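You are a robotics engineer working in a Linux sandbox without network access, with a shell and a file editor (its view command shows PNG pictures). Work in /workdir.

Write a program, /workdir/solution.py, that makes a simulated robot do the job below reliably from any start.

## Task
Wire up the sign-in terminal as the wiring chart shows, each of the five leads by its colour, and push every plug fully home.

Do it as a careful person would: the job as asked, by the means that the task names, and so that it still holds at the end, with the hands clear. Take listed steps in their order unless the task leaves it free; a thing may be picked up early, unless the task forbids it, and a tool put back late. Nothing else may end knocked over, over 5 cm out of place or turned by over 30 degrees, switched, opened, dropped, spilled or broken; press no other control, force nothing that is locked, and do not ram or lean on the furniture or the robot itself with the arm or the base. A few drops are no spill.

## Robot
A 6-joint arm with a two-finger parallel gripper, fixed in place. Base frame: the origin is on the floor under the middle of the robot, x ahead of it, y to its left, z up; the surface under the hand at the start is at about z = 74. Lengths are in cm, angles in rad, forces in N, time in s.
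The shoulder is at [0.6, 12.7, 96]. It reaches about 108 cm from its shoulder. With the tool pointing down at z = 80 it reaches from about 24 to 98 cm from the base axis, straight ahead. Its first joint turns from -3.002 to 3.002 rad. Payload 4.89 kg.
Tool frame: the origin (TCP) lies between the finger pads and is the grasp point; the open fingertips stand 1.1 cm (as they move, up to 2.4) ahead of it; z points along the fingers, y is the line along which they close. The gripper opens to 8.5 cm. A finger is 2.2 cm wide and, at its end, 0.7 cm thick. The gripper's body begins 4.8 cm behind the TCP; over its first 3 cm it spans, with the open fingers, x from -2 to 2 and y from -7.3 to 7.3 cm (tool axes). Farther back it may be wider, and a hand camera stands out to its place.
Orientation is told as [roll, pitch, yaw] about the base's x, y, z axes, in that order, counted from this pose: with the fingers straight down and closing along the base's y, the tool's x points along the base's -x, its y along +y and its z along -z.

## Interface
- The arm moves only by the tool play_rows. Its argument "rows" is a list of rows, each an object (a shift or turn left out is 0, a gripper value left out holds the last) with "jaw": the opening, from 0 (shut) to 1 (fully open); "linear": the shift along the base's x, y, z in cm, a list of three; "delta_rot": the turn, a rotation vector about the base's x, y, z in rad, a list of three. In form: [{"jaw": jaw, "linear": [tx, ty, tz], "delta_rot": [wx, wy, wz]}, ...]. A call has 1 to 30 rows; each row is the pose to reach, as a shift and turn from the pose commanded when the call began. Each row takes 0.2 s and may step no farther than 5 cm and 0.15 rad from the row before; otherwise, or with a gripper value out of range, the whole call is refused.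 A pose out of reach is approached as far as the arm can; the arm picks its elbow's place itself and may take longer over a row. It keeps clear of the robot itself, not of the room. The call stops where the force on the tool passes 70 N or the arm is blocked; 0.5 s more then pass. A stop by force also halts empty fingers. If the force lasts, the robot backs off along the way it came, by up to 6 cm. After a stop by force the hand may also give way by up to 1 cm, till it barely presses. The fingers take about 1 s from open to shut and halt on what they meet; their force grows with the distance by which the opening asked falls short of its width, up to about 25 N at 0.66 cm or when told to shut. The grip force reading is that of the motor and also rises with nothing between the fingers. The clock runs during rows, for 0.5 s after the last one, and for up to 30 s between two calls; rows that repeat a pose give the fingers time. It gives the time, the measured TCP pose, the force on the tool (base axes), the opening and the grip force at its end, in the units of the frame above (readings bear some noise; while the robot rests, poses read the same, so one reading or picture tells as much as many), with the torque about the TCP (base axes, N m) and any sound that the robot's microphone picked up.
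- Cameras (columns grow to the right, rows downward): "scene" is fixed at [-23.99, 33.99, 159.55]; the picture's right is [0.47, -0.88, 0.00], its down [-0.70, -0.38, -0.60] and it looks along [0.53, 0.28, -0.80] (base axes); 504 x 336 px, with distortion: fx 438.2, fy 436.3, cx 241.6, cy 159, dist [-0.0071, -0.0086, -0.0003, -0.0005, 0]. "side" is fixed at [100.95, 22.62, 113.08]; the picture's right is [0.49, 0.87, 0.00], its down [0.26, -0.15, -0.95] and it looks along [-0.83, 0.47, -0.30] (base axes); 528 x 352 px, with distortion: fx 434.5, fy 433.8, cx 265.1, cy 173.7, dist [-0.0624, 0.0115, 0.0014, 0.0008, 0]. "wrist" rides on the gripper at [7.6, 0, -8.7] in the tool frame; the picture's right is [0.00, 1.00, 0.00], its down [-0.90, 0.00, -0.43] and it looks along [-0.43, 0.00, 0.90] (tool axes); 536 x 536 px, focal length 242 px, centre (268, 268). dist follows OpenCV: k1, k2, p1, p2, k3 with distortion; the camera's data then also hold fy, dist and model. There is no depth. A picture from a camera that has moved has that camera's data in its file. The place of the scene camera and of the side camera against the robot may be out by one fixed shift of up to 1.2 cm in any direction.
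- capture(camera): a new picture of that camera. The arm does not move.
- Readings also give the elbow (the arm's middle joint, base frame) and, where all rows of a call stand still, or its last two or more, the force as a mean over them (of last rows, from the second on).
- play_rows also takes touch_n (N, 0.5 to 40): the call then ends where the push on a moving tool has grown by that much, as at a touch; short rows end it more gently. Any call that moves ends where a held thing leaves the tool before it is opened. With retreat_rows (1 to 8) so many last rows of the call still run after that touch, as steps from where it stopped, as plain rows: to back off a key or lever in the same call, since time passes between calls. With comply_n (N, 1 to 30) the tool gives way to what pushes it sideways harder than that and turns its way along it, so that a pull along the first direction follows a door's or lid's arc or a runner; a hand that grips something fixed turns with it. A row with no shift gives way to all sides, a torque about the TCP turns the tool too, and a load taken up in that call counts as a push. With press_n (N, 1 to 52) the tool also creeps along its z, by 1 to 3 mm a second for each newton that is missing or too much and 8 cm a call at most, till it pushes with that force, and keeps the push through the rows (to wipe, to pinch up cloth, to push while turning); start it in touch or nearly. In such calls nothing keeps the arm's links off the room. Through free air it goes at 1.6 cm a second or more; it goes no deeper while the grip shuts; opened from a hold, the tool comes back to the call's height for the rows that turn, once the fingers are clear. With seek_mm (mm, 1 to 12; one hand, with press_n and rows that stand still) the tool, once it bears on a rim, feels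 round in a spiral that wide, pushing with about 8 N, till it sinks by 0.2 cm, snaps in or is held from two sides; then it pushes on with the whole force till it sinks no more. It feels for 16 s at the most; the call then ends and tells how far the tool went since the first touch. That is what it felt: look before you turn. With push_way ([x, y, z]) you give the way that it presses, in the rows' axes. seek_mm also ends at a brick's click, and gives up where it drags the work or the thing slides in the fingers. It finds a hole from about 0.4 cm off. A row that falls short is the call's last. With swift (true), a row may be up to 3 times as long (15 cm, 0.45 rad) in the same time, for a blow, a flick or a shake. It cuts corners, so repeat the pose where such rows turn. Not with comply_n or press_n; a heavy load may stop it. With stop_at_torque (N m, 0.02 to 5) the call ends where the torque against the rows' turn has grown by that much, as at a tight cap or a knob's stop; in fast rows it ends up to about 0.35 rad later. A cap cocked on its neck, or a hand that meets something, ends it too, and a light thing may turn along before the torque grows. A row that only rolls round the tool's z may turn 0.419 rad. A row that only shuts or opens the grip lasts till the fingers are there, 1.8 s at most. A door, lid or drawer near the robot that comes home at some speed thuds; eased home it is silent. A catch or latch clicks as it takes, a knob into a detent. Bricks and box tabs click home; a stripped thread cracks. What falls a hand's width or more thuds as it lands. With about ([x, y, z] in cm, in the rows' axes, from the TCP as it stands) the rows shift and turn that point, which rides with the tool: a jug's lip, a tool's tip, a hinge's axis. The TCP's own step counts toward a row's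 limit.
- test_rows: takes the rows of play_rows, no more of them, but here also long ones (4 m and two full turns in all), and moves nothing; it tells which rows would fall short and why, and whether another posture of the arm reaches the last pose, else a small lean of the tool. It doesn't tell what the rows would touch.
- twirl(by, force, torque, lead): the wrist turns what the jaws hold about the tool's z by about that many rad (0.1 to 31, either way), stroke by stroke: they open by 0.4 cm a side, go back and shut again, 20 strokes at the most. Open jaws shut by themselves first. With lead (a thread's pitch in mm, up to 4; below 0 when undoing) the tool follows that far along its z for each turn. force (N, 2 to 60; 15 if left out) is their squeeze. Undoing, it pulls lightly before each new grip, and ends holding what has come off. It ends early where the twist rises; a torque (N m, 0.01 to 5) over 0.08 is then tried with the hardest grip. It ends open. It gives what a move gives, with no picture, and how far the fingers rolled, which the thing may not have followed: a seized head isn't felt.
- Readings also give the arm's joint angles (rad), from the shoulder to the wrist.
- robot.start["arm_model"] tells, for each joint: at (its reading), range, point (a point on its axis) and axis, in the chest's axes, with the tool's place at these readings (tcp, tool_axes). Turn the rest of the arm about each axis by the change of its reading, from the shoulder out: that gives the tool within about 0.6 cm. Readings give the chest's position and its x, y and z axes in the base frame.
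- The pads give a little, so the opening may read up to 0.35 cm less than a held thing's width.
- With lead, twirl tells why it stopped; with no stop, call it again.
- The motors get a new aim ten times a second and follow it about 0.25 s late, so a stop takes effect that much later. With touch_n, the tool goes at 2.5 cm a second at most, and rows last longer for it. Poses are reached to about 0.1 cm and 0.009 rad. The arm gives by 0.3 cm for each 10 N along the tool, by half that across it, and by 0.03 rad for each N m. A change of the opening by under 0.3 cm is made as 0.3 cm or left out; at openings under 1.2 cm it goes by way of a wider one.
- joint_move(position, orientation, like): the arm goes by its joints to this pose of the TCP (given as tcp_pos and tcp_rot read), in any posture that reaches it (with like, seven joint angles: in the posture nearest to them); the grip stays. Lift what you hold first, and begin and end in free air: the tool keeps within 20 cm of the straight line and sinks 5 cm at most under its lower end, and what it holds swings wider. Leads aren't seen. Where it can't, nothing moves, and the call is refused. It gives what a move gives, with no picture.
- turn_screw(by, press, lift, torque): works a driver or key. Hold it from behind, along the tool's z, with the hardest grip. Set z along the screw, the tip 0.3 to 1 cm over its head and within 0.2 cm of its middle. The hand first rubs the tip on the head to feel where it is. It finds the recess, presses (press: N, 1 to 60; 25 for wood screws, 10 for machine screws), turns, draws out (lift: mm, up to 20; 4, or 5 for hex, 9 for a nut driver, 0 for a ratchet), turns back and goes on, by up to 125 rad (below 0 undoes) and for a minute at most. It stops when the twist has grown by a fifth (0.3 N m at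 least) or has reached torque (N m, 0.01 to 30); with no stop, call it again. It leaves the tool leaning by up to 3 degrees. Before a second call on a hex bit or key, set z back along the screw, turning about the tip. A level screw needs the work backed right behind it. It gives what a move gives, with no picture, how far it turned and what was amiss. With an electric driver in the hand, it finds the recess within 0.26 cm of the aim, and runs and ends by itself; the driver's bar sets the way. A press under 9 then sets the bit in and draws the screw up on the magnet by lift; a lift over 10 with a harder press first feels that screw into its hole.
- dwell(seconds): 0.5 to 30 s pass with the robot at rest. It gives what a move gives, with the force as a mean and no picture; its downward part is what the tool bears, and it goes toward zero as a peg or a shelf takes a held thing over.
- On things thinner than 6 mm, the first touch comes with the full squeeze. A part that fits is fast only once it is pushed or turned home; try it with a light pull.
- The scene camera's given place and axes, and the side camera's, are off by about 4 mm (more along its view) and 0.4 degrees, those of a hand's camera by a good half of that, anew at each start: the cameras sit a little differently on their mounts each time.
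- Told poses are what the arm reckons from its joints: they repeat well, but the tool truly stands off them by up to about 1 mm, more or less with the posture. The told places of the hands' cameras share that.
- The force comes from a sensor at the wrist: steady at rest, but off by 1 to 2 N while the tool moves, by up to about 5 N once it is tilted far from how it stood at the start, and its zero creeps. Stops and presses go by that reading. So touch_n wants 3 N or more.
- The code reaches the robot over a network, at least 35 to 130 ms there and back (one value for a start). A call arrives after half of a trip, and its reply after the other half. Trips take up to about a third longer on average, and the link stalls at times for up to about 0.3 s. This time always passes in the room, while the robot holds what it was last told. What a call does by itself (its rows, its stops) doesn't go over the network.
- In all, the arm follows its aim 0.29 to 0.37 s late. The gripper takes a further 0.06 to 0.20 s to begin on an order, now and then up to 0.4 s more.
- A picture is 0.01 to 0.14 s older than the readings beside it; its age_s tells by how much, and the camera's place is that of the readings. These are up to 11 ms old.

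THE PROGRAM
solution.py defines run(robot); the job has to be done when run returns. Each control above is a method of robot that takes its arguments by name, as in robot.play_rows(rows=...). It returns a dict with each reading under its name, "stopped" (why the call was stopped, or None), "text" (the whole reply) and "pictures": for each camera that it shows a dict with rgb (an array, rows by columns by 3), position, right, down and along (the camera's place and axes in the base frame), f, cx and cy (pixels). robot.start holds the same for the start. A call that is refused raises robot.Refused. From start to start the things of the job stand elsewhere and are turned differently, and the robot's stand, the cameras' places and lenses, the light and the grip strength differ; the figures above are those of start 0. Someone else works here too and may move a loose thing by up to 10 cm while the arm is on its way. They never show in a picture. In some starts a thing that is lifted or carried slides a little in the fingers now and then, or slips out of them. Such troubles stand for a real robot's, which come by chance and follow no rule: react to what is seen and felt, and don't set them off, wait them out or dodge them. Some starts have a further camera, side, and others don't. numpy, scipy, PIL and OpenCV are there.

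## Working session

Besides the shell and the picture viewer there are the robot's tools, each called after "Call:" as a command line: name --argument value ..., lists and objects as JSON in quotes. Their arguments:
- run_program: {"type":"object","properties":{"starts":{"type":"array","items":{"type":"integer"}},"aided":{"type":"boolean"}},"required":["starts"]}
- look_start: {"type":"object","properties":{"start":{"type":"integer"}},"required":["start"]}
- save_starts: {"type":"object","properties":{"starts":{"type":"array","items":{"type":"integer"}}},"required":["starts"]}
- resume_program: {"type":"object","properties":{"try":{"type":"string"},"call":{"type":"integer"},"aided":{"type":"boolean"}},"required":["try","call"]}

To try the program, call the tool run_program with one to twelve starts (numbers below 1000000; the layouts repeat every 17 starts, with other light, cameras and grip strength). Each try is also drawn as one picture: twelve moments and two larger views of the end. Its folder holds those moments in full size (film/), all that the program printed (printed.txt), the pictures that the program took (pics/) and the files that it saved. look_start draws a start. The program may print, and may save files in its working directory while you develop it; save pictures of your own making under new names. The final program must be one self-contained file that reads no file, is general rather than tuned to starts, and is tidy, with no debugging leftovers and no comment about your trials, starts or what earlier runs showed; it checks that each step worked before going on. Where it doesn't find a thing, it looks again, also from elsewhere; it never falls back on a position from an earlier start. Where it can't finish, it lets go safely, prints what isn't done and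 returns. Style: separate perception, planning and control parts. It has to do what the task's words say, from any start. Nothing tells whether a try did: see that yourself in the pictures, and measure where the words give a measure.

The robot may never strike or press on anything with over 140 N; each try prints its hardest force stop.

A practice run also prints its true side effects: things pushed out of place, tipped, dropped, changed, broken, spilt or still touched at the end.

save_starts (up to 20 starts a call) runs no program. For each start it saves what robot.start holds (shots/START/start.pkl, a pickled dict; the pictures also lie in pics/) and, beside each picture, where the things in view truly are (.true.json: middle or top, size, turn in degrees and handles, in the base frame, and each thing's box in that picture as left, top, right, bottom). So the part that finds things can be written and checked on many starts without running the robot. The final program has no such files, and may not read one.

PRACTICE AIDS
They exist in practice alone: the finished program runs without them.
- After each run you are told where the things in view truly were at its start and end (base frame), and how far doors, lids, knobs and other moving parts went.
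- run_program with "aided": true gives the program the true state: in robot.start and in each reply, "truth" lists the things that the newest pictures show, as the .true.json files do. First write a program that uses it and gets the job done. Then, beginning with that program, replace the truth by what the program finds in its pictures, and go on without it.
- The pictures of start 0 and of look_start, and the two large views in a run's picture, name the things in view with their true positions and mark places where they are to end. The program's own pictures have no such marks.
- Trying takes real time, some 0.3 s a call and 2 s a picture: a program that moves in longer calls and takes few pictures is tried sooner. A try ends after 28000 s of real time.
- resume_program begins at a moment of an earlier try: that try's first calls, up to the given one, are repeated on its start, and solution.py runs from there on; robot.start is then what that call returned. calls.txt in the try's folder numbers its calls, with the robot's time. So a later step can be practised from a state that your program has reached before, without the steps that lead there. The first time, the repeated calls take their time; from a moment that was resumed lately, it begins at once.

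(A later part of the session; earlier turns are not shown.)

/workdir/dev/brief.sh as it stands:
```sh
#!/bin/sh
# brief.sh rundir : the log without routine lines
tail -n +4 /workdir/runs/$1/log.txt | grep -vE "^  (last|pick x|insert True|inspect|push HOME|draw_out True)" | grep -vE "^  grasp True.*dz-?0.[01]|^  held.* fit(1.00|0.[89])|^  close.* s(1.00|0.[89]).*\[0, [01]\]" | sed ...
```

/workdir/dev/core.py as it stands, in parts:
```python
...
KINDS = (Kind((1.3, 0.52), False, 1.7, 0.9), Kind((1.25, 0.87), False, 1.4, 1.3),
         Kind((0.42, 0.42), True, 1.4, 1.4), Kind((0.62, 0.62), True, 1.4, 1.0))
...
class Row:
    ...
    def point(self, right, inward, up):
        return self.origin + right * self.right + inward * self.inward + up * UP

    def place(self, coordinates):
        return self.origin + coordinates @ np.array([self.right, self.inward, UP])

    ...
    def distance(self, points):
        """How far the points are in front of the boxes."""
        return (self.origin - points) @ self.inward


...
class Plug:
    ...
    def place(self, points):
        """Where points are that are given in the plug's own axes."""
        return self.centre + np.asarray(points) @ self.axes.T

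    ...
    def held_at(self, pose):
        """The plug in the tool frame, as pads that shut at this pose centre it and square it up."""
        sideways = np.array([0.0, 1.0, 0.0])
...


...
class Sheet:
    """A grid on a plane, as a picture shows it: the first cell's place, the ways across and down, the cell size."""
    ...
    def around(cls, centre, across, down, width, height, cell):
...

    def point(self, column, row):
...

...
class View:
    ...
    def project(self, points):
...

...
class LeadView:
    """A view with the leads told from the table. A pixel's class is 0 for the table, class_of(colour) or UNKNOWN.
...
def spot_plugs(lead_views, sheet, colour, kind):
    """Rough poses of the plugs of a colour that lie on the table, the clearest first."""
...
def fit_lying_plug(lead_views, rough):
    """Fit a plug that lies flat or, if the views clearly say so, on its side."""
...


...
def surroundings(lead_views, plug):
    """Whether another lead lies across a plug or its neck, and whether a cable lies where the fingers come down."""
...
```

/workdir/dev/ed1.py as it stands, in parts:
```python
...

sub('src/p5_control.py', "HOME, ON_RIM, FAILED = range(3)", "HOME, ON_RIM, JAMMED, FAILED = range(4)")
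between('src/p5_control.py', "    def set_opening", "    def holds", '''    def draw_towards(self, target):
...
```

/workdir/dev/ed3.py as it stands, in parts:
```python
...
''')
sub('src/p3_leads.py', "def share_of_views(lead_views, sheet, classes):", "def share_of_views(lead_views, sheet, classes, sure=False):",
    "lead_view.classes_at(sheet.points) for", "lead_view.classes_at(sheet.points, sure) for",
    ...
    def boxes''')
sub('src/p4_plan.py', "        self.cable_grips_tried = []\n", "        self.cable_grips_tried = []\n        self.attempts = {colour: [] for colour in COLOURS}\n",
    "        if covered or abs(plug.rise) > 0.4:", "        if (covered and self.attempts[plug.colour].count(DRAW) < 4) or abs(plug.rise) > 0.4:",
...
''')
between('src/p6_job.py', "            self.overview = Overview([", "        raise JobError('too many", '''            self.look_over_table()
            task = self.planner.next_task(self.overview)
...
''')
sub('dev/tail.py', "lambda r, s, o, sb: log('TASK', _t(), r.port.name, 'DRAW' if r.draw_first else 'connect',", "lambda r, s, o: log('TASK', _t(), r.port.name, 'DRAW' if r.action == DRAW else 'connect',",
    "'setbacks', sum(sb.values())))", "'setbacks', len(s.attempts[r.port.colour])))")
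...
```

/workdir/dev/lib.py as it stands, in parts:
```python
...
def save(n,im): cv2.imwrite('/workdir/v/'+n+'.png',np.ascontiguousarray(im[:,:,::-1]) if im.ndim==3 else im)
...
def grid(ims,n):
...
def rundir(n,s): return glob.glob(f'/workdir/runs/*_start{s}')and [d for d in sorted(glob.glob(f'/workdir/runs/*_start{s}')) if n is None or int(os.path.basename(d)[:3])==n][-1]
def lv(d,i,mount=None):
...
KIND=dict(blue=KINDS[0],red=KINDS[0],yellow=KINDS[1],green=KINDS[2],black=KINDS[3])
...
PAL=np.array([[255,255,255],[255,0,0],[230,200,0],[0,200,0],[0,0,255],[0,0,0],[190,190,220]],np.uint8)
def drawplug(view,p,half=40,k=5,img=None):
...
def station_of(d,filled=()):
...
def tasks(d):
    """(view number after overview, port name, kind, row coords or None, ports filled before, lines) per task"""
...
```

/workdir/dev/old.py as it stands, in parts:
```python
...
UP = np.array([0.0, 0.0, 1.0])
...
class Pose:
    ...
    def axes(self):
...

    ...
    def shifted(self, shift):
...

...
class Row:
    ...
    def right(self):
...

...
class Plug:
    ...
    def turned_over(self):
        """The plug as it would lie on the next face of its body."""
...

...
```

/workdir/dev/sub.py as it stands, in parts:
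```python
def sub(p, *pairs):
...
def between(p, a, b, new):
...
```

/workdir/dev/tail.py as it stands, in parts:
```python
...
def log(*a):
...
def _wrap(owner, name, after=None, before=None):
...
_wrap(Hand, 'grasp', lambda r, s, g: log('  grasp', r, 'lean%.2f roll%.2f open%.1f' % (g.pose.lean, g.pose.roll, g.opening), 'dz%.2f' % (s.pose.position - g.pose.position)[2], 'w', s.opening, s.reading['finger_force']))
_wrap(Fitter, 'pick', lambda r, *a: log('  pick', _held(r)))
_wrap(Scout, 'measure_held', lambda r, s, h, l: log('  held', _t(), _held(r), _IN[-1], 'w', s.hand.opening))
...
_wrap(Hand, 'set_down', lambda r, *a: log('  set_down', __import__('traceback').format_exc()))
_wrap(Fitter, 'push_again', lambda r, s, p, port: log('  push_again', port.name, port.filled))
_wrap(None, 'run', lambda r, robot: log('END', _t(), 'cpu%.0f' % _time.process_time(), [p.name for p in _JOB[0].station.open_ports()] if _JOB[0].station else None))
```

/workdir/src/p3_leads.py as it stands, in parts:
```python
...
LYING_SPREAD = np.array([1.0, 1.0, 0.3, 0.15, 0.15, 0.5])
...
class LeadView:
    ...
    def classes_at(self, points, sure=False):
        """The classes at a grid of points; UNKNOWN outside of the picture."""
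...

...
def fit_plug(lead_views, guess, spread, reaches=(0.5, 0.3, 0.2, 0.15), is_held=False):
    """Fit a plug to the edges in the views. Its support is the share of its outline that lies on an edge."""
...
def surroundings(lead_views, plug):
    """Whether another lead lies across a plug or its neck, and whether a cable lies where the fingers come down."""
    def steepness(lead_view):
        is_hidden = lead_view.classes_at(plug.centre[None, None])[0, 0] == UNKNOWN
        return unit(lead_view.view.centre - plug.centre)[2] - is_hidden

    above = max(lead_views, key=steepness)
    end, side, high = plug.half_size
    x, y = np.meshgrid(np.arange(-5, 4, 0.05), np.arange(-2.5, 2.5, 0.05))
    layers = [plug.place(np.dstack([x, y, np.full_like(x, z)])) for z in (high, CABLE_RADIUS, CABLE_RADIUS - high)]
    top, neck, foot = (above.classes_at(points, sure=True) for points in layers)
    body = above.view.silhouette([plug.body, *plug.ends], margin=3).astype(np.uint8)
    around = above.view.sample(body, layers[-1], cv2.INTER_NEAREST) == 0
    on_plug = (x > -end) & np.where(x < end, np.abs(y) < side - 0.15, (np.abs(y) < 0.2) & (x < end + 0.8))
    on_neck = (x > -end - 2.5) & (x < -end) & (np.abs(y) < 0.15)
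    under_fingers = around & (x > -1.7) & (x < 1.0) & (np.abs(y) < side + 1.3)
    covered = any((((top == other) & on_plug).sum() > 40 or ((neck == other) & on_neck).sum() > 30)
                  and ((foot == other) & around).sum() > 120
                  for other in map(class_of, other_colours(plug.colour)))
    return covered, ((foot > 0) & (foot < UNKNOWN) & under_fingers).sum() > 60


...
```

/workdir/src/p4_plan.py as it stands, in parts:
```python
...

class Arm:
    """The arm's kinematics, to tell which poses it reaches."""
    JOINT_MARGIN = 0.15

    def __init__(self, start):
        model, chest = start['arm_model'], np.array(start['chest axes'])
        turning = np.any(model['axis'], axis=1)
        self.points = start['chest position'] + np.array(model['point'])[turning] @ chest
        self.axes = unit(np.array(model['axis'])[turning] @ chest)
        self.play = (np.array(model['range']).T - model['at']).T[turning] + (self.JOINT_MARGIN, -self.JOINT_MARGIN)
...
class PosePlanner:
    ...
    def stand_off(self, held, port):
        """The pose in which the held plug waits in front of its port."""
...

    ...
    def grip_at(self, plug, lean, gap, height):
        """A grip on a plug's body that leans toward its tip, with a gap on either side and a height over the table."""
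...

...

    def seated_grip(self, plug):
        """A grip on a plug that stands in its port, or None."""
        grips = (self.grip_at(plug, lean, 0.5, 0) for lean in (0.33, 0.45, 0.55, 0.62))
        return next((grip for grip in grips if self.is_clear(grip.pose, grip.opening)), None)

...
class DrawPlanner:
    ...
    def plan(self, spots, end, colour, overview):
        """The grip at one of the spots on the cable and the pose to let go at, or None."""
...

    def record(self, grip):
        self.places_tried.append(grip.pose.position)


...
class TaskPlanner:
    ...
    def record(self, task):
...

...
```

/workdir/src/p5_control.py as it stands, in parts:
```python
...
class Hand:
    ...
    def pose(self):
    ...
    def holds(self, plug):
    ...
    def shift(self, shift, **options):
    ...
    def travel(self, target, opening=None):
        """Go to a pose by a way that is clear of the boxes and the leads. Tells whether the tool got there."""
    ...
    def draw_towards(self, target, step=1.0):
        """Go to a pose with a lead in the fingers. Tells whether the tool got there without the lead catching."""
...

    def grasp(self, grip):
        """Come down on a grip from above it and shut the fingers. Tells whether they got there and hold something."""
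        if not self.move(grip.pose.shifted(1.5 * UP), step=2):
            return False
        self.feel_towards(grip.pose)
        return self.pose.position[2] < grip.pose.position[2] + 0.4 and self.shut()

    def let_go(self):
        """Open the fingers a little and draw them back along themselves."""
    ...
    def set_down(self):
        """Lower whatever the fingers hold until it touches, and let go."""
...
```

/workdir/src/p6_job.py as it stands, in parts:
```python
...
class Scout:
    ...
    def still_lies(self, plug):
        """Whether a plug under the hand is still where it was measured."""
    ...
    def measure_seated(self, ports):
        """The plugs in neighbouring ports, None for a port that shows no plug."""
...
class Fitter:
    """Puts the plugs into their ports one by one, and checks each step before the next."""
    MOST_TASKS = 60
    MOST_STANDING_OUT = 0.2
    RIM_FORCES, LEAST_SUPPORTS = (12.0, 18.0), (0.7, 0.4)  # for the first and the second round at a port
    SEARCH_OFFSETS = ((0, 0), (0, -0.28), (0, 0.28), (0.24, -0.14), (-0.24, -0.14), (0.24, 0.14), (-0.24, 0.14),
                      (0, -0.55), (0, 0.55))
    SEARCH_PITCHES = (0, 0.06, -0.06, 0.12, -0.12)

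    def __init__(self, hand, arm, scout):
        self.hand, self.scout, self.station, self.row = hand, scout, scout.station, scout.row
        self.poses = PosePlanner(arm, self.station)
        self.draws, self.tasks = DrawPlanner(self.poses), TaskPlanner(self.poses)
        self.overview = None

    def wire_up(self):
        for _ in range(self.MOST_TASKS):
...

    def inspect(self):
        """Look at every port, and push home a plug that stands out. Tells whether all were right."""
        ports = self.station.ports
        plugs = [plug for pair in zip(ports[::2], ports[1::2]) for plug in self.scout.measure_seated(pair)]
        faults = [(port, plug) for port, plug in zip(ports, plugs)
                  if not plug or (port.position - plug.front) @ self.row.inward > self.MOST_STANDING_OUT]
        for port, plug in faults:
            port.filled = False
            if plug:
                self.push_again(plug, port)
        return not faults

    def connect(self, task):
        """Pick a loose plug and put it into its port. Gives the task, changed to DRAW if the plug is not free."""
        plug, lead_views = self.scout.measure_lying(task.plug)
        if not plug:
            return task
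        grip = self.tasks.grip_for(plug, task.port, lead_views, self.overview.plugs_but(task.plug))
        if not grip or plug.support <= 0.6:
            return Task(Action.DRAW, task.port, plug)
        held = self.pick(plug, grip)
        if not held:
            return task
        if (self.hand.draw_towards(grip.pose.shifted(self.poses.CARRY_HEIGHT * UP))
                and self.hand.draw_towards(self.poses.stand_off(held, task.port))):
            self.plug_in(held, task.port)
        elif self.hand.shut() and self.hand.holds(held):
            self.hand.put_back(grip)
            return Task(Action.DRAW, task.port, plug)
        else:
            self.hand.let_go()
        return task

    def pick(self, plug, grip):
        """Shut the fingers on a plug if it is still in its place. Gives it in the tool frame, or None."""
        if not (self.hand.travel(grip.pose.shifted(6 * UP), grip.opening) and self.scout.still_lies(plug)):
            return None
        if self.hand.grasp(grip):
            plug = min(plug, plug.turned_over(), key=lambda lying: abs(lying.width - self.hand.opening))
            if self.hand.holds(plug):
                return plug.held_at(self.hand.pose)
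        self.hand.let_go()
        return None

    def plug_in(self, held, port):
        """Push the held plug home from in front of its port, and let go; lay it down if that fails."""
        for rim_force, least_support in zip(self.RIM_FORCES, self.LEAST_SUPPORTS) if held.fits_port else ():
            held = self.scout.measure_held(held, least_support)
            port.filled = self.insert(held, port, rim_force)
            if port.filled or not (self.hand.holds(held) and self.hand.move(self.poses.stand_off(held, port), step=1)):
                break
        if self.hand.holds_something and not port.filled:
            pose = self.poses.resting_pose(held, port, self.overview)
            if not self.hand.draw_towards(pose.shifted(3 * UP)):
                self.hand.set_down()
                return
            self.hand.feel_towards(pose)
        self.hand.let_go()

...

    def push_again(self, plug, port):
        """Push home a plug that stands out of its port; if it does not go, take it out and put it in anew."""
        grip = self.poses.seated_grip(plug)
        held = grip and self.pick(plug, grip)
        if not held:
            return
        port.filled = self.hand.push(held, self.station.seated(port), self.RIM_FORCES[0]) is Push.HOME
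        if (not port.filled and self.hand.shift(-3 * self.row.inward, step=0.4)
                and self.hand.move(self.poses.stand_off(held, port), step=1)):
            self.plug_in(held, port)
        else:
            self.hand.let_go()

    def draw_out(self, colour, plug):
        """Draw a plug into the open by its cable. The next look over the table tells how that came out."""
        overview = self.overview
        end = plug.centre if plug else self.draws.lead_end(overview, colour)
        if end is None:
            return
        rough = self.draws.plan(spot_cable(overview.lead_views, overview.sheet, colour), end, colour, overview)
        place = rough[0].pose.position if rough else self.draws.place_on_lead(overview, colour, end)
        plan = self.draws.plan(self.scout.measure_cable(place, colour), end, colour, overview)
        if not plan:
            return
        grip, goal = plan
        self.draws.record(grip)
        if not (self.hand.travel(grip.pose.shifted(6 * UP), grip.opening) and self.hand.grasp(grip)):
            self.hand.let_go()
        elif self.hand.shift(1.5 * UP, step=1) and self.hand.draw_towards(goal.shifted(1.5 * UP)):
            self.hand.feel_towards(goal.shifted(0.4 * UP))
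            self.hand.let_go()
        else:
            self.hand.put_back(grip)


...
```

View /workdir/v/o.png

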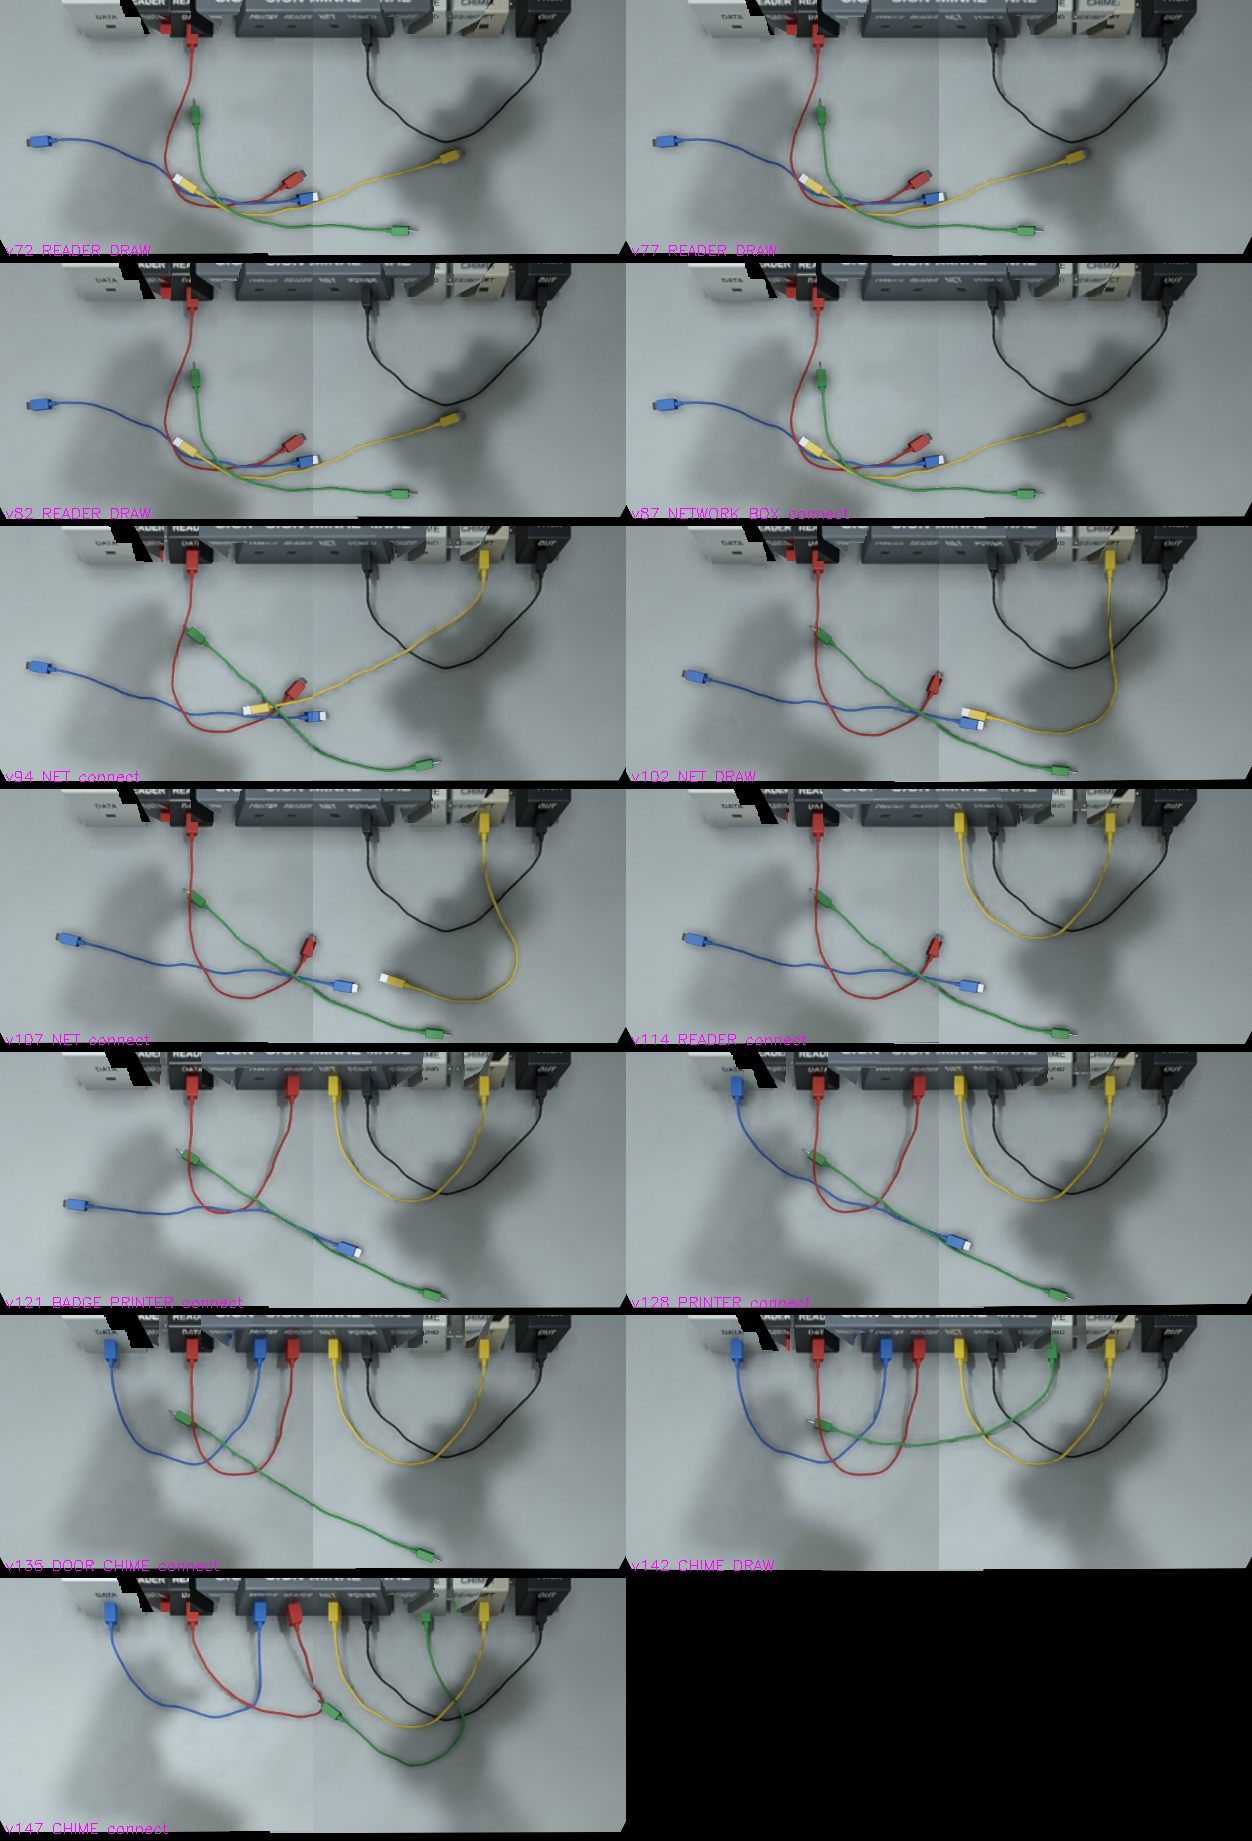

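```bash
cd /workdir; grep -A12 "TASK t752" runs/023_start116/log.txt | cut -c1-220; grep -A12 "TASK t1229" runs/023_start116/log.txt | cut -c1-200;  grep -A12 "TASK t490" runs/023_start116/log.txt | cut -c1-260; awk '$2>765 && $2<785' runs/023_start116/calls.txt; cd dev; python - <<'E'
from lib import *
d=rundir(23,116)
ims=[cv2.resize(lv(d,i).rgb[100:400,118:418],None,fx=1.7,fy=1.7) for i in (93,94,148,139)]+[cv2.resize(lv(d,i).rgb[0:400,68:468],None,fx=1.275,fy=1.275) for i in (163,165)]
save('o',grid(ims,3))
E
```

```text
TASK t752 v91 CARD READER connect red [-10.  -18.5   0.7] h172 r1 roll-1 s0.95 seen 4 of 4 setbacks 0
  close red [-10.  -18.5   0.7] h172 r-1 roll1 s0.97  cov/beside [0, 1]
  last [-0.01 -0.06 -0.  ] s1.00
  grasp True lean0.20 roll0.00 open2.9 dz0.08 w 1.69 26.9
  pick x-0.40 z2.63 lean12.6 s0.97
   STOP t776 stopped in row 1: the force on the tool passed its limit at 70 N (the readings a dict_keys(['linear', 'delta_rot'])
   move short t776 v95 [36.7  48.39 82.03] 3.0 at [36.78 48.47 77.3 ] 3.0 stopped in row 1: the force on the tool passed its limit at 70 N (the readings a [] [-0.1, 0.1, 4.4]
  put_back None
  drawplan 22 end [-10.  -18.5   0.7] (([ -3.9, -19.2,   2.5]), (2.97), ([  2.2, -22.7,   2.5]), (2.7))
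  drawplan 21 end [-10.  -18.5   0.7] (([ -5.5, -19. ,   2.5]), (3.14), ([  0.5, -22.5,   2.5]), (2.83))
  grasp True lean0.00 roll-0.00 open1.6 dz0.01 w 0.31 26.8
TASK t821 v100 CARD READER connect red [ -6.8 -21.5   0.7] h178 r-0 roll1 s1.00 seen 4 of 4 setbacks 1
  close red [ -6.9 -21.5   0.7] h178 r-0 roll-1 s1.00  cov/beside [0, 0]
TASK t1229 v146 POWER DRAW black [ -0.1 -17.6   0.8] h-179 r-2 roll-1 s0.95 seen 1 of 1 setbacks 1
  drawplan 16 end [ -0.1 -17.6   0.8] (([  4.7, -17.3,   2.5]), (3.14), ([ 12.5, -25.1,   2.5]), (2.41))
  drawplan 11 end [ -0.1 -17.6   0.8] (([  4.7, -17.5,   2.5]), (3.14), ([ 12.5, -25.3,   2.5]), (2.44))
  grasp True lean0.00 roll-0.00 open1.6 dz0.03 w 0.29 26.9
   t1262 heard: thud
TASK t1266 v151 POWER connect black [  6.8 -21.5   0.8] h157 r0 roll-14 s1.00 seen 1 of 1 setbacks 2
  close black [  6.8 -21.5   0.9] h157 r-1 roll-16 s0.95  cov/beside [0, 0]
  last [-0.03 -0.02 -0.01] s0.94
  grasp True lean0.32 roll0.00 open2.6 dz0.03 w 1.43 26.7
  pick x-0.40 z2.52 lean18.9 s0.95
  held t1291 v156 x-0.25 z2.56 lean20.5 s1.00 fit1.00  rise -1 w 1.43
  push HOME [-0.04  0.06] r-1 -0.99/3 -0.95/3 -0.82/4 -0.78/6 -0.65/7 -0.60/9 -0.59/11 -0.55/13 -0.48/15 -0.11/8* -0.10/10 -0.10/13 -0.09/17 -0.09/8
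  insert True
TASK t490 v65 CHIME connect green [ -9.4 -21.2   0.7] h141 r-1 roll1 s0.82 seen 7 of 7 setbacks 1
  close green [ -9.4 -21.2   0.7] h140 r-6 roll0 s0.98  cov/beside [0, 1]
  last [ 0.01 -0.02  0.  ] s1.00
  grasp True lean0.12 roll0.00 open2.6 dz0.02 w 1.4 25.4
  pick x-0.47 z2.38 lean12.5 s0.98
  held t518 v70 x-0.63 z2.31 lean8.9 s0.91 fit0.91  rise 4 w 1.4
  push JAMMED [-0.   -0.02] r-1 -1.49/3 -1.31/2 -1.28/3 -1.18/5 -1.13/6 -1.06/8 -0.94/6 -0.83/7 -0.83/10 -0.83/14 -0.80/17 -0.77/18 -0.73/21 -0.68/23 -0.60/25 -0.60/12
  push HOME [-0.01  0.07] r-4 -1.40/3 -1.37/5 -1.16/4 -1.10/5 -1.05/6 -0.77/4 -0.71/6 -0.66/7 -0.60/10 -0.55/12 -0.53/13 -0.47/15 -0.09/8* -0.09/11 -0.09/14 -0.08/20 -0.08/9
  insert True
TASK t578 v72 NETWORK BOX connect yellow [ 33.2 -21.6   0.6] h13 r0 roll7 s1.00 seen 6 of 6 setbacks 0
  close yellow [ 33.1 -21.6   0.6] h12 r-2 roll7 s0.95  cov/beside [0, 0]
  last [ 0.    0.04 -0.  ] s0.97
  grasp True lean0.29 roll0.00 open2.6 dz-0.01 w 1.4 26.7
464 765.7 s play_rows
465 767.4 s play_rows
466 774.9 s play_rows
467 775.7 s play_rows
468 778.1 s play_rows
469 779.2 s play_rows
470 780.3 s play_rows
471 781.8 s play_rows
472 783.5 s play_rows
```

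View /workdir/v/o.png

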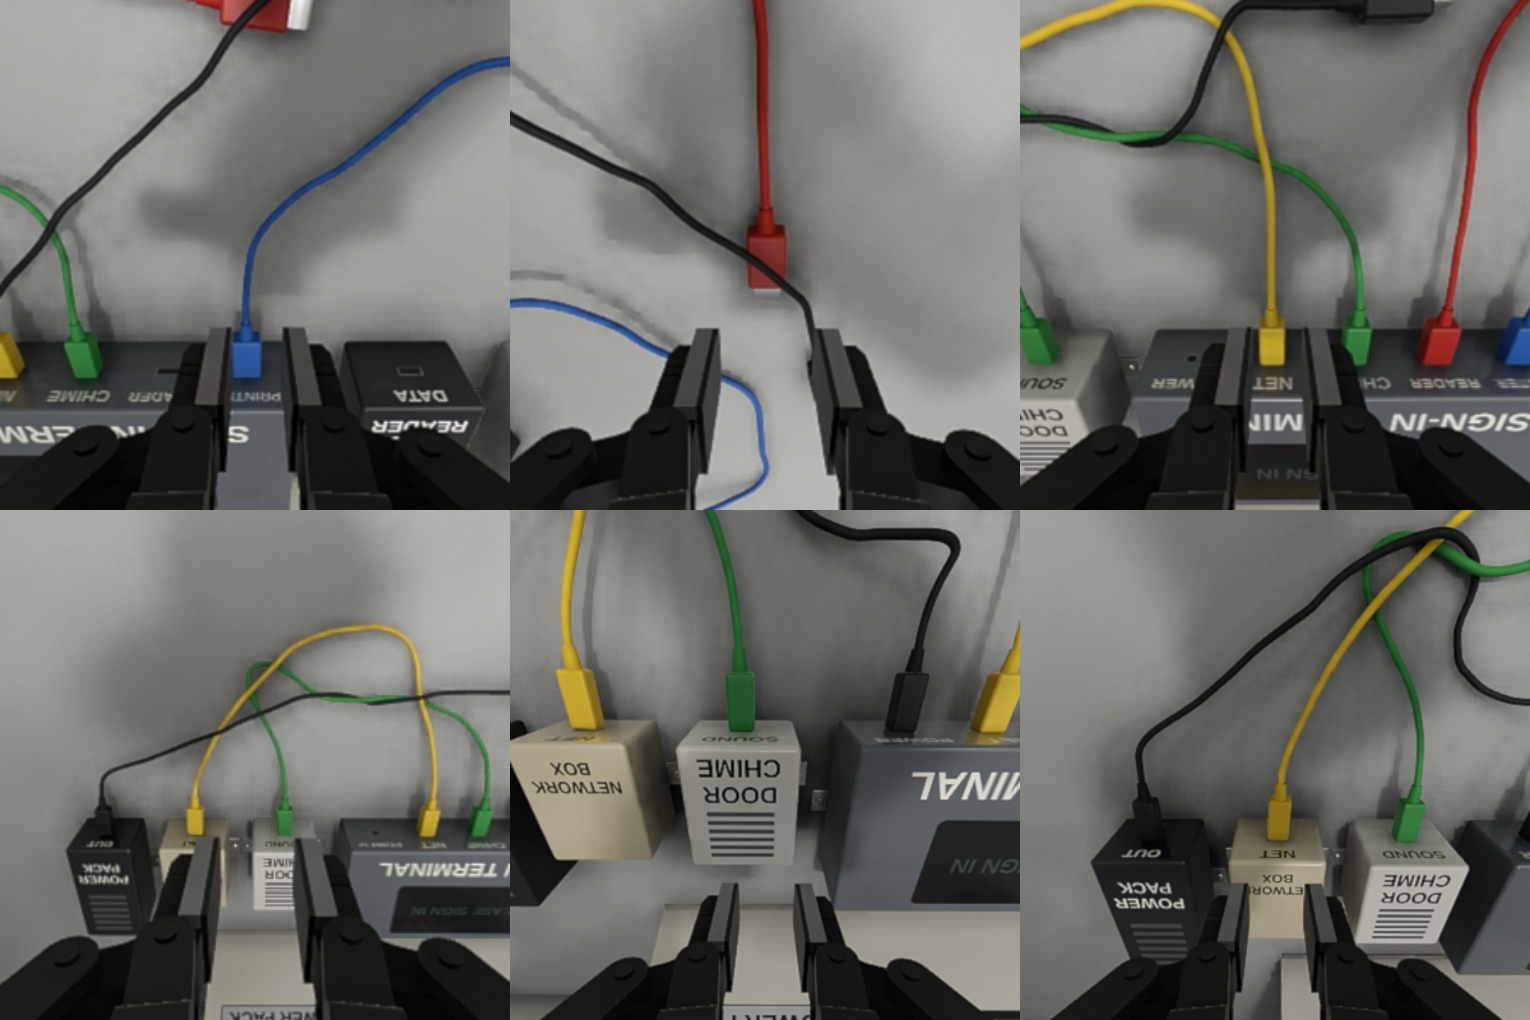

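```bash
cd /workdir/dev; cat > t23.py <<'E'
from lib import *
d=rundir(23,116); t=[t for t in tasks(d) if t[0]==91][0]; st=station_of(d,t[4]); row=st.row
lvs=[LeadView(lv(d,i),st) for i in (91,92,93,94)]
sh=Sheet.around(row.point(-10,-18.5,0.6),row.right,-row.inward,12,12,0.1)
p=fit_lying_plug(lvs[:3],spot_plugs(lvs[:3],sh,'red',KINDS[0])[0])
ims=[]
for l in lvs:
    print(surroundings([l],p))
    ims+=[drawplug(l.view,p,40,4),drawplug(l.view,p,40,4,PAL[l.classes]),drawplug(l.view,p,40,4,PAL[l.sure_classes])]
    c=l.view.project(p.place([0,0,0.6])).round().astype(int); print(l.view.rgb[c[1]-6:c[1]+7,c[0]].tolist(), np.median(l.view.rgb[:200],axis=(0,1)))
save('o',grid(ims,3))
E
python t23.py
```

```text
(False, np.False_)
[[151, 50, 45], [151, 51, 44], [150, 53, 47], [141, 55, 51], [104, 38, 35], [63, 22, 21], [47, 26, 27], [47, 34, 35], [49, 27, 26], [69, 26, 25], [109, 43, 40], [127, 50, 46], [120, 52, 49]] [161. 161. 157.]
(False, np.True_)
[[162, 54, 47], [161, 52, 46], [158, 51, 45], [157, 51, 44], [154, 53, 48], [143, 55, 50], [100, 37, 34], [55, 20, 18], [53, 37, 37], [67, 49, 48], [80, 39, 37], [122, 50, 47], [143, 59, 55]] [173. 173. 169.]
(False, np.True_)
[[133, 58, 55], [130, 60, 56], [124, 61, 58], [101, 51, 49], [55, 22, 20], [28, 12, 11], [32, 25, 25], [35, 33, 33], [36, 34, 34], [31, 27, 27], [28, 17, 17], [37, 13, 13], [68, 28, 26]] [154. 151. 148.]
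(False, np.True_)
[[118, 46, 42], [114, 43, 40], [111, 40, 37], [109, 40, 36], [107, 42, 38], [92, 38, 35], [58, 21, 19], [31, 11, 11], [27, 19, 19], [32, 27, 27], [35, 28, 27], [39, 20, 19], [65, 29, 27]] [161. 161. 158.]
```

View /workdir/v/o.png

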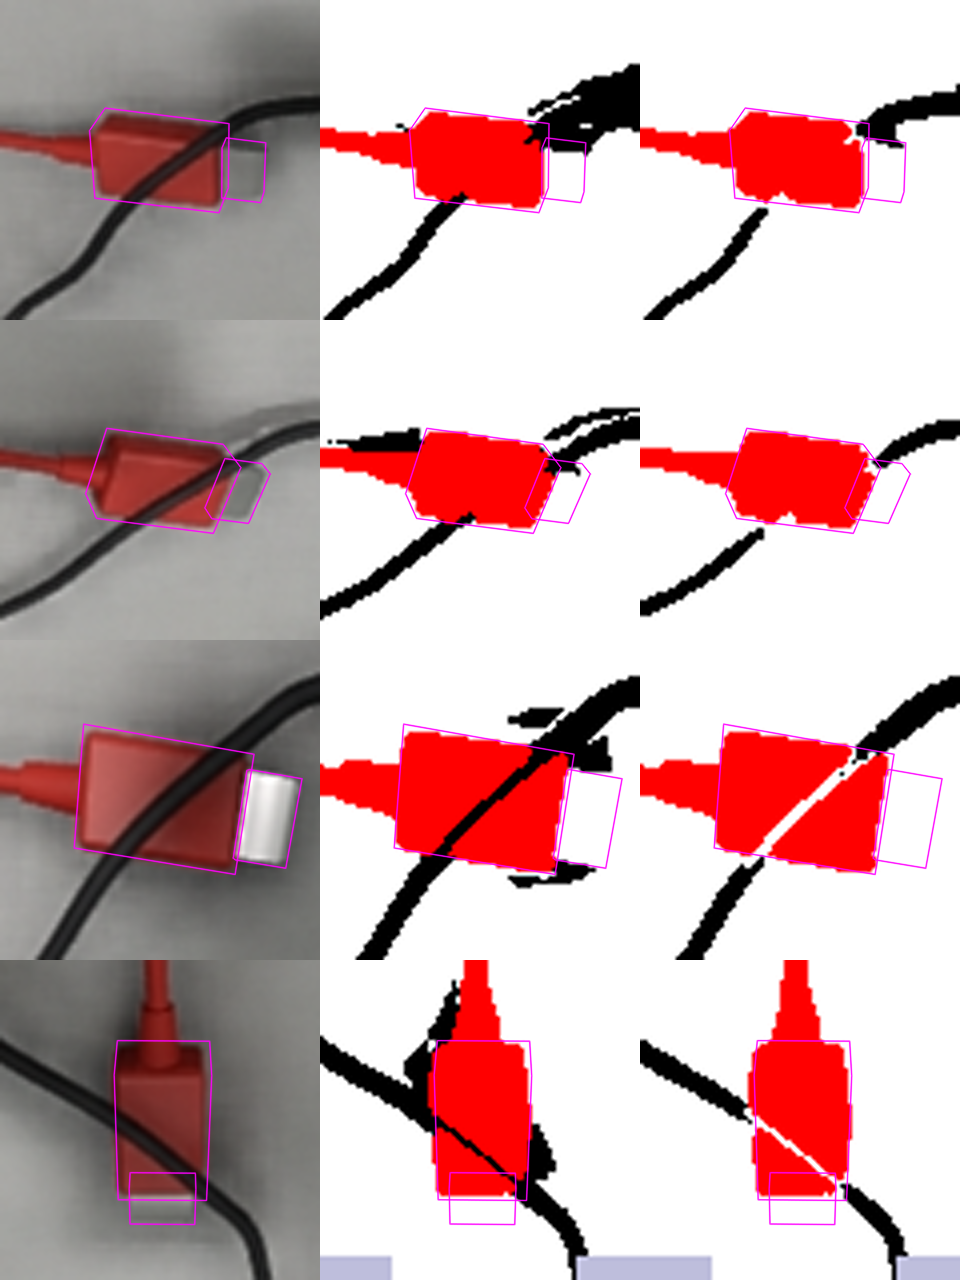

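```bash
cd /workdir/dev; cat ../src/p*.py > old.py; python - <<'E'
from sub import *
sub('src/p3_leads.py',
'''    top, neck, foot = (above.classes_at(points, sure=True) for points in layers)
''','''    top, neck, foot = (above.classes_at(points, sure=True) for points in layers)
    top = np.where(x < end, above.classes_at(layers[0]), top)
''')
sub('src/p4_plan.py',
'''    def seated_grip(self, plug):
        """A grip on a plug that stands in its port, or None."""
        grips = (self.grip_at(plug, lean, 0.5, 0) for lean in (0.33, 0.45, 0.55, 0.62))
''','''    def seated_grip(self, plug):
        """A grip on a plug that stands in its port, wide enough for one that is askew; or None."""
        grips = (self.grip_at(plug, lean, 0.9, 0) for lean in (0.33, 0.45, 0.55, 0.62))
''',
'''    def record(self, grip):
        self.places_tried.append(grip.pose.position)
''','''    def record(self, place):
        self.places_tried.append(place)
''')
sub('src/p6_job.py',
'''    MOST_STANDING_OUT = 0.2
''','''    MOST_STANDING_OUT, MOST_SKEW = 0.2, 0.07
''',
'''        self.overview = None

    def wire_up''','''        self.overview, self.reseated = None, set()

    def wire_up''',
'''        if not plan:
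            return
        grip, goal = plan
        self.draws.record(grip)
''','''        self.draws.record(plan[0].pose.position if plan else place)
        if not plan:
            return
        grip, goal = plan
''')
between('src/p6_job.py','    def inspect(self):','    def connect(self','''    def inspect(self):
        """Look at every port, and reseat a plug that is not fully home. Tells whether all were right."""
        ports = self.station.ports
        plugs = [plug for pair in zip(ports[::2], ports[1::2]) for plug in self.scout.measure_seated(pair)]
        faults = [(port, plug) for port, plug in zip(ports, plugs) if not (plug and self.is_home(plug, port))]
        for port, plug in faults:
            port.filled = False
            if plug:
                self.reseat(plug, port)
        return not faults

    def is_home(self, plug, port):
        """Whether a plug is fully in. If it leans again after reseating, that is only the pull of its cable."""
        is_straight = abs(plug.axes[:, 0] @ self.row.right) < self.MOST_SKEW
        return self.row.distance(plug.front) < self.MOST_STANDING_OUT and (is_straight or port in self.reseated)

''')
between('src/p6_job.py','    def push_again(self','    def draw_out(self','''    def reseat(self, plug, port):
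        """Take a plug out of its port and put it in anew. If it does not come out, the next inspection decides."""
        self.reseated.add(port)
        seated = self.station.seated(port)
        plug = replace(seated, centre=seated.centre - self.row.distance(plug.front) * self.row.inward)
        grip = self.poses.seated_grip(plug)
        held = grip and self.hand.travel(grip.pose.shifted(6 * UP), grip.opening) and self.take(plug, grip)
        if held and self.hand.shift(-3 * self.row.inward, step=0.4):
            self.hand.draw_towards(self.poses.stand_off(held, port))
            self.plug_in(held, port)
        else:
            self.hand.set_down()
            port.filled = True

''')
between('src/p6_job.py','    def pick(self','    def plug_in(self','''    def take(self, plug, grip):
        """Shut the fingers on a plug. Gives it in the tool frame, or None after letting go again."""
        if self.hand.grasp(grip):
            plug = min(plug, plug.turned_over(), key=lambda lying: abs(lying.width - self.hand.opening))
            if self.hand.holds(plug):
                return plug.held_at(self.hand.pose)
        self.hand.let_go()
        return None

''')
sub('src/p6_job.py','''        held = self.pick(plug, grip)
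        if not held:
            return task
''','''        held = self.hand.hover_over(grip) and self.scout.still_lies(plug) and self.take(plug, grip)
        if not held:
            return task
''',
'''grip and self.hand.travel(grip.pose.shifted(6 * UP), grip.opening) and self.take(plug, grip)''','''grip and self.hand.hover_over(grip) and self.take(plug, grip)''',
'''        if not (self.hand.travel(grip.pose.shifted(6 * UP), grip.opening) and self.hand.grasp(grip)):''','''        if not (self.hand.hover_over(grip) and self.hand.grasp(grip)):''')
sub('src/p5_control.py','''    def grasp(self, grip):''','''    def hover_over(self, grip):
        return self.travel(grip.pose.shifted(HOVER_HEIGHT * UP), grip.opening)

    def grasp(self, grip):''')
sub('src/p4_plan.py','pose.shifted(6 * UP)','pose.shifted(HOVER_HEIGHT * UP)','''class Arm:
''','''HOVER_HEIGHT = 6.0


class Arm:
''')
sub('dev/tail.py',"_wrap(Fitter, 'pick',","_wrap(Fitter, 'take',","_wrap(Fitter, 'push_again', lambda r, s, p, port: log('  push_again', port.name, port.filled))","_wrap(Fitter, 'reseat', lambda r, s, p, port: log('  reseat', port.name, port.filled))\n_wrap(Scout, 'still_lies', lambda r, *a: r or log('  moved away'))")
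E
cat > t24.py <<'E'
from lib import *
import old
ims=[];n=0
for d in sorted(glob.glob('/workdir/runs/02[123]_*')):
    for t in tasks(d):
        if t[2]!='connect' or '  close' not in t[5]: continue
        st=station_of(d,t[4]); row=st.row; i=t[0]; c=t[5].split('  close ')[1].split()[0]
        if c=='black': continue
        l=LeadView(lv(d,i+2),st); lvs=[LeadView(lv(d,j),st) for j in (i,i+1)]+[l]
        sh=Sheet.around(row.point(t[3][0],t[3][1],0.6),row.right,-row.inward,8,8,0.1)
        g=spot_plugs(lvs,sh,c,KIND[c])
        if not g: continue
        p=fit_plug(lvs,g[0],LYING_SPREAD); n+=1
        a,b=old.surroundings(lvs,p)[0],surroundings(lvs,p)[0]
        if a!=b: print(d,i,c,a,b); ims.append(drawplug(l.view,p,50,3))
print(n); save('o',grid(ims,4))
E
timeout 570 python t24.py
```

```text
/workdir/runs/023_start114 64 yellow False True
/workdir/runs/023_start116 91 red False True
167
```

View /workdir/v/o.png

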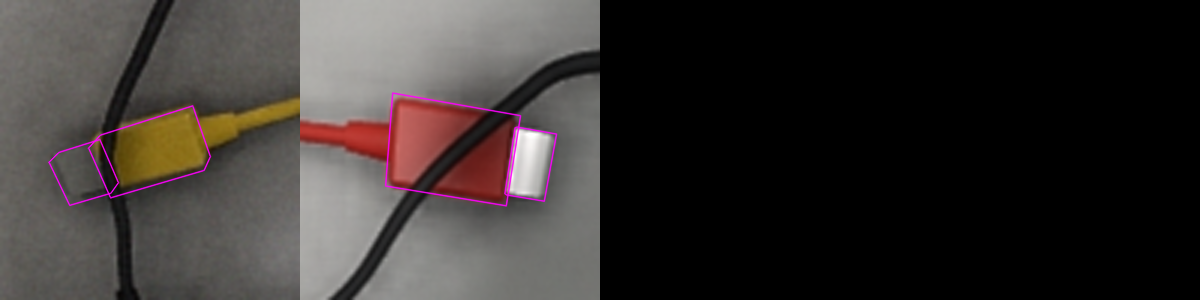

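```bash
cd /workdir; for s in 102 105 114 110; do echo == $s; dev/brief.sh 023_start$s 130 | grep -vE "^TASK.*connect|drawplan [0-9]+ end.*\], " ; done; grep -n capture runs/023_start109/calls.txt | tail -12 | head -3; tail -32 runs/023_start109/calls.txt | head -12; ls dev
```

```text
== 102
TASK t65 v16 BADGE PRINTER DRAW blue [-34.7 -2.7 0.6] h167 r-0 s1.00 seen 10 of 10 sb0
TASK t119 v23 DOOR CHIME DRAW green [19.3 -4.6 0.6] h1 r-0 s1.00 seen 9 of 10 sb0
TASK t240 v37 POWER DRAW black [ -3.4 -14.8 0.6] h-176 r-1 s1.00 seen 9 of 9 sb0
TASK t403 v56 PRINTER DRAW blue [ 3.7 -18.7 0.7] h-50 r-1 s0.86 seen 7 of 7 sb0
TASK t569 v75 CHIME DRAW green [-18.9 -18. 0.6] h-155 r-1 s0.99 seen 5 of 5 sb0
TASK t805 v101 NETWORK BOX DRAW yellow [ 22.9 -10.2 0.6] h37 r-1 s1.00 seen 2 of 2 sb0
TASK t849 v106 NETWORK BOX DRAW yellow [ 0.1 -17.1 0.6] h59 r-1 s1.00 seen 2 of 2 sb1
END t1038 v133 cpu103 []
== 105
TASK t86 v18 POWER DRAW black [-35.3 -5.1 0.5] h172 r-3 s1.00 seen 10 of 10 sb0
 held t313 v42 x-0.35 z2.46 lean17.8 s0.74 fit0.74 rise 1 w 1.4
TASK t614 v72 PRINTER DRAW blue [ 6.4 -18.2 0.7] h3 r-2 s0.78 seen 3 of 3 sb0
 push ON_RIM [-0.03 -0.02] r-0 -0.77/2 -0.72/4 -0.69/5 -0.62/7 -0.59/11 -0.60/16 -0.59/9
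 push ON_RIM [ 0.01 -0.31] r-1 -0.86/3 -0.86/5 -0.86/8 -0.86/11 -0.86/16 -0.85/9
 push ON_RIM [0.04 0.24] r-0 -0.84/4 -0.84/8 -0.84/12 -0.84/15 -0.85/9
 push ON_RIM [ 0.29 -0.16] r-0 -0.85/5 -0.84/8 -0.83/13 -0.83/15 -0.83/9
 push ON_RIM [-0.22 -0.2 ] r-0 -0.84/3 -0.85/8 -0.84/11 -0.84/16 -0.84/9
 push ON_RIM [0.22 0.13] r-0 -0.83/3 -0.83/9 -0.83/11 -0.83/15 -0.83/9
 push ON_RIM [-0.02 0.03] r-1 -0.82/5 -0.77/7 -0.77/7 -0.64/8 -0.59/12 -0.55/14 -0.55/16 -0.55/19 -0.54/23 -0.53/26 -0.52/12
 push ON_RIM [-0.17 -0.45] r-0 -0.83/3 -0.82/8 -0.83/11 -0.83/15 -0.83/5
 push ON_RIM [0.05 0.5 ] r-0 -0.83/3 -0.81/8 -0.81/12 -0.81/14 -0.81/8
 insert False
END t1012 v107 cpu80 []
== 114
TASK t64 v16 CHIME DRAW green [-21.5 -3.7 0.7] h178 r-2 s1.00 seen 10 of 10 sb0
TASK t108 v21 POWER PACK DRAW black [22.4 -2.8 0.6] h27 r-0 s0.99 seen 10 of 10 sb0
 push JAMMED [0.05 0.12] r-0 -1.27/2 -1.23/5 -1.23/7 -1.23/10 -0.91/6 -0.66/2 -0.65/4 -0.65/8 -0.64/11 -0.55/15 -0.55/16 -0.48/18 
 push JAMMED [0.02 0.19] r-4 -1.17/2 -1.03/3 -0.95/5 -0.88/6 -0.86/7 -0.69/5 -0.65/7 -0.65/10 -0.63/14 -0.62/17 -0.62/20 -0.61/23 
TASK t398 v47 POWER DRAW black [ -2. -12.4 0.8] h170 r1 s0.96 seen 7 of 7 sb0
TASK t443 v52 POWER DRAW black [ 13.6 -15.9 0.9] h174 r4 s0.72 seen 7 of 7 sb1
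 move short t572 v68 [65.05 69.93 82.09] 0.29 at [65.07 69.96 82.1 ] 0.29  6: the held thing left the tool; the commanded pose is 
TASK t650 v77 NETWORK BOX DRAW yellow [37.7 -7.5 0.6] h1 r-0 s0.94 seen 5 of 5 sb0
TASK t690 v82 NETWORK BOX DRAW yellow [27.1 -9.4 0.6] h13 r-0 s1.00 seen 5 of 5 sb1
TASK t852 v101 PRINTER DRAW blue [ 7.8 -16.5 0.7] h-9 r1 s0.99 seen 3 of 3 sb0
END t1097 v135 cpu95 []
== 110
TASK t65 v16 POWER DRAW black [-21.8 -2.6 0.5] h175 r-5 s1.00 seen 10 of 10 sb0
 grasp False lean0.00 roll-0.15 dz0.05 w 0.04 23.0
TASK t99 v21 POWER DRAW black [-21.9 -2.6 0.5] h174 r-4 s0.96 seen 10 of 10 sb1
TASK t145 v26 POWER PACK DRAW black [10. -4.4 0.7] h64 r-1 s0.99 seen 10 of 10 sb2
TASK t392 v52 PRINTER DRAW blue [ 6. -12.7 0.7] h7 r1 s1.00 seen 7 of 7 sb0
TASK t560 v71 POWER DRAW black [ -0.4 -15.6 0.6] h165 r1 s1.00 seen 5 of 5 sb0
TASK t602 v76 POWER DRAW black [ 14.1 -18.6 0.7] h160 r0 s0.97 seen 5 of 5 sb1
TASK t850 v102 CARD READER DRAW red [-18.4 -17.8 0.6] h-167 r0 s1.00 seen 2 of 2 sb0
TASK t952 v114 READER DRAW red [ 18. -18. 0.6] h-11 r-0 s0.89 seen 1 of 1 sb0
END t1071 v134 cpu96 []
658:658 1107.0 s capture
664:664 1119.3 s capture
691:691 1154.7 s capture
679 1139.2 s play_rows
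680 1140.3 s play_rows
681 1141.4 s play_rows
682 1142.5 s play_rows
683 1143.6 s play_rows
684 1144.8 s play_rows
685 1145.9 s play_rows
686 1147.0 s play_rows
687 1149.3 s play_rows
688 1151.0 s play_rows
689 1152.2 s play_rows
690 1154.7 s play_rows
ba.py
base.py
brief.sh
core.py
e1.py
e2.py
e3.py
ed1.py
ed2.py
ed3.py
exp.py
fing.py
geo.py
lib.py
old.py
sub.py
t1.py
t10.py
t11.py
t12.py
t13.py
t14.py
t15.py
t16.py
t2.py
t20.py
t21.py
t22.py
t23.py
t24.py
t3.py
t4.py
t5.py
t6.py
t7.py
t8.py
t9.py
tail.py
vis.py
```

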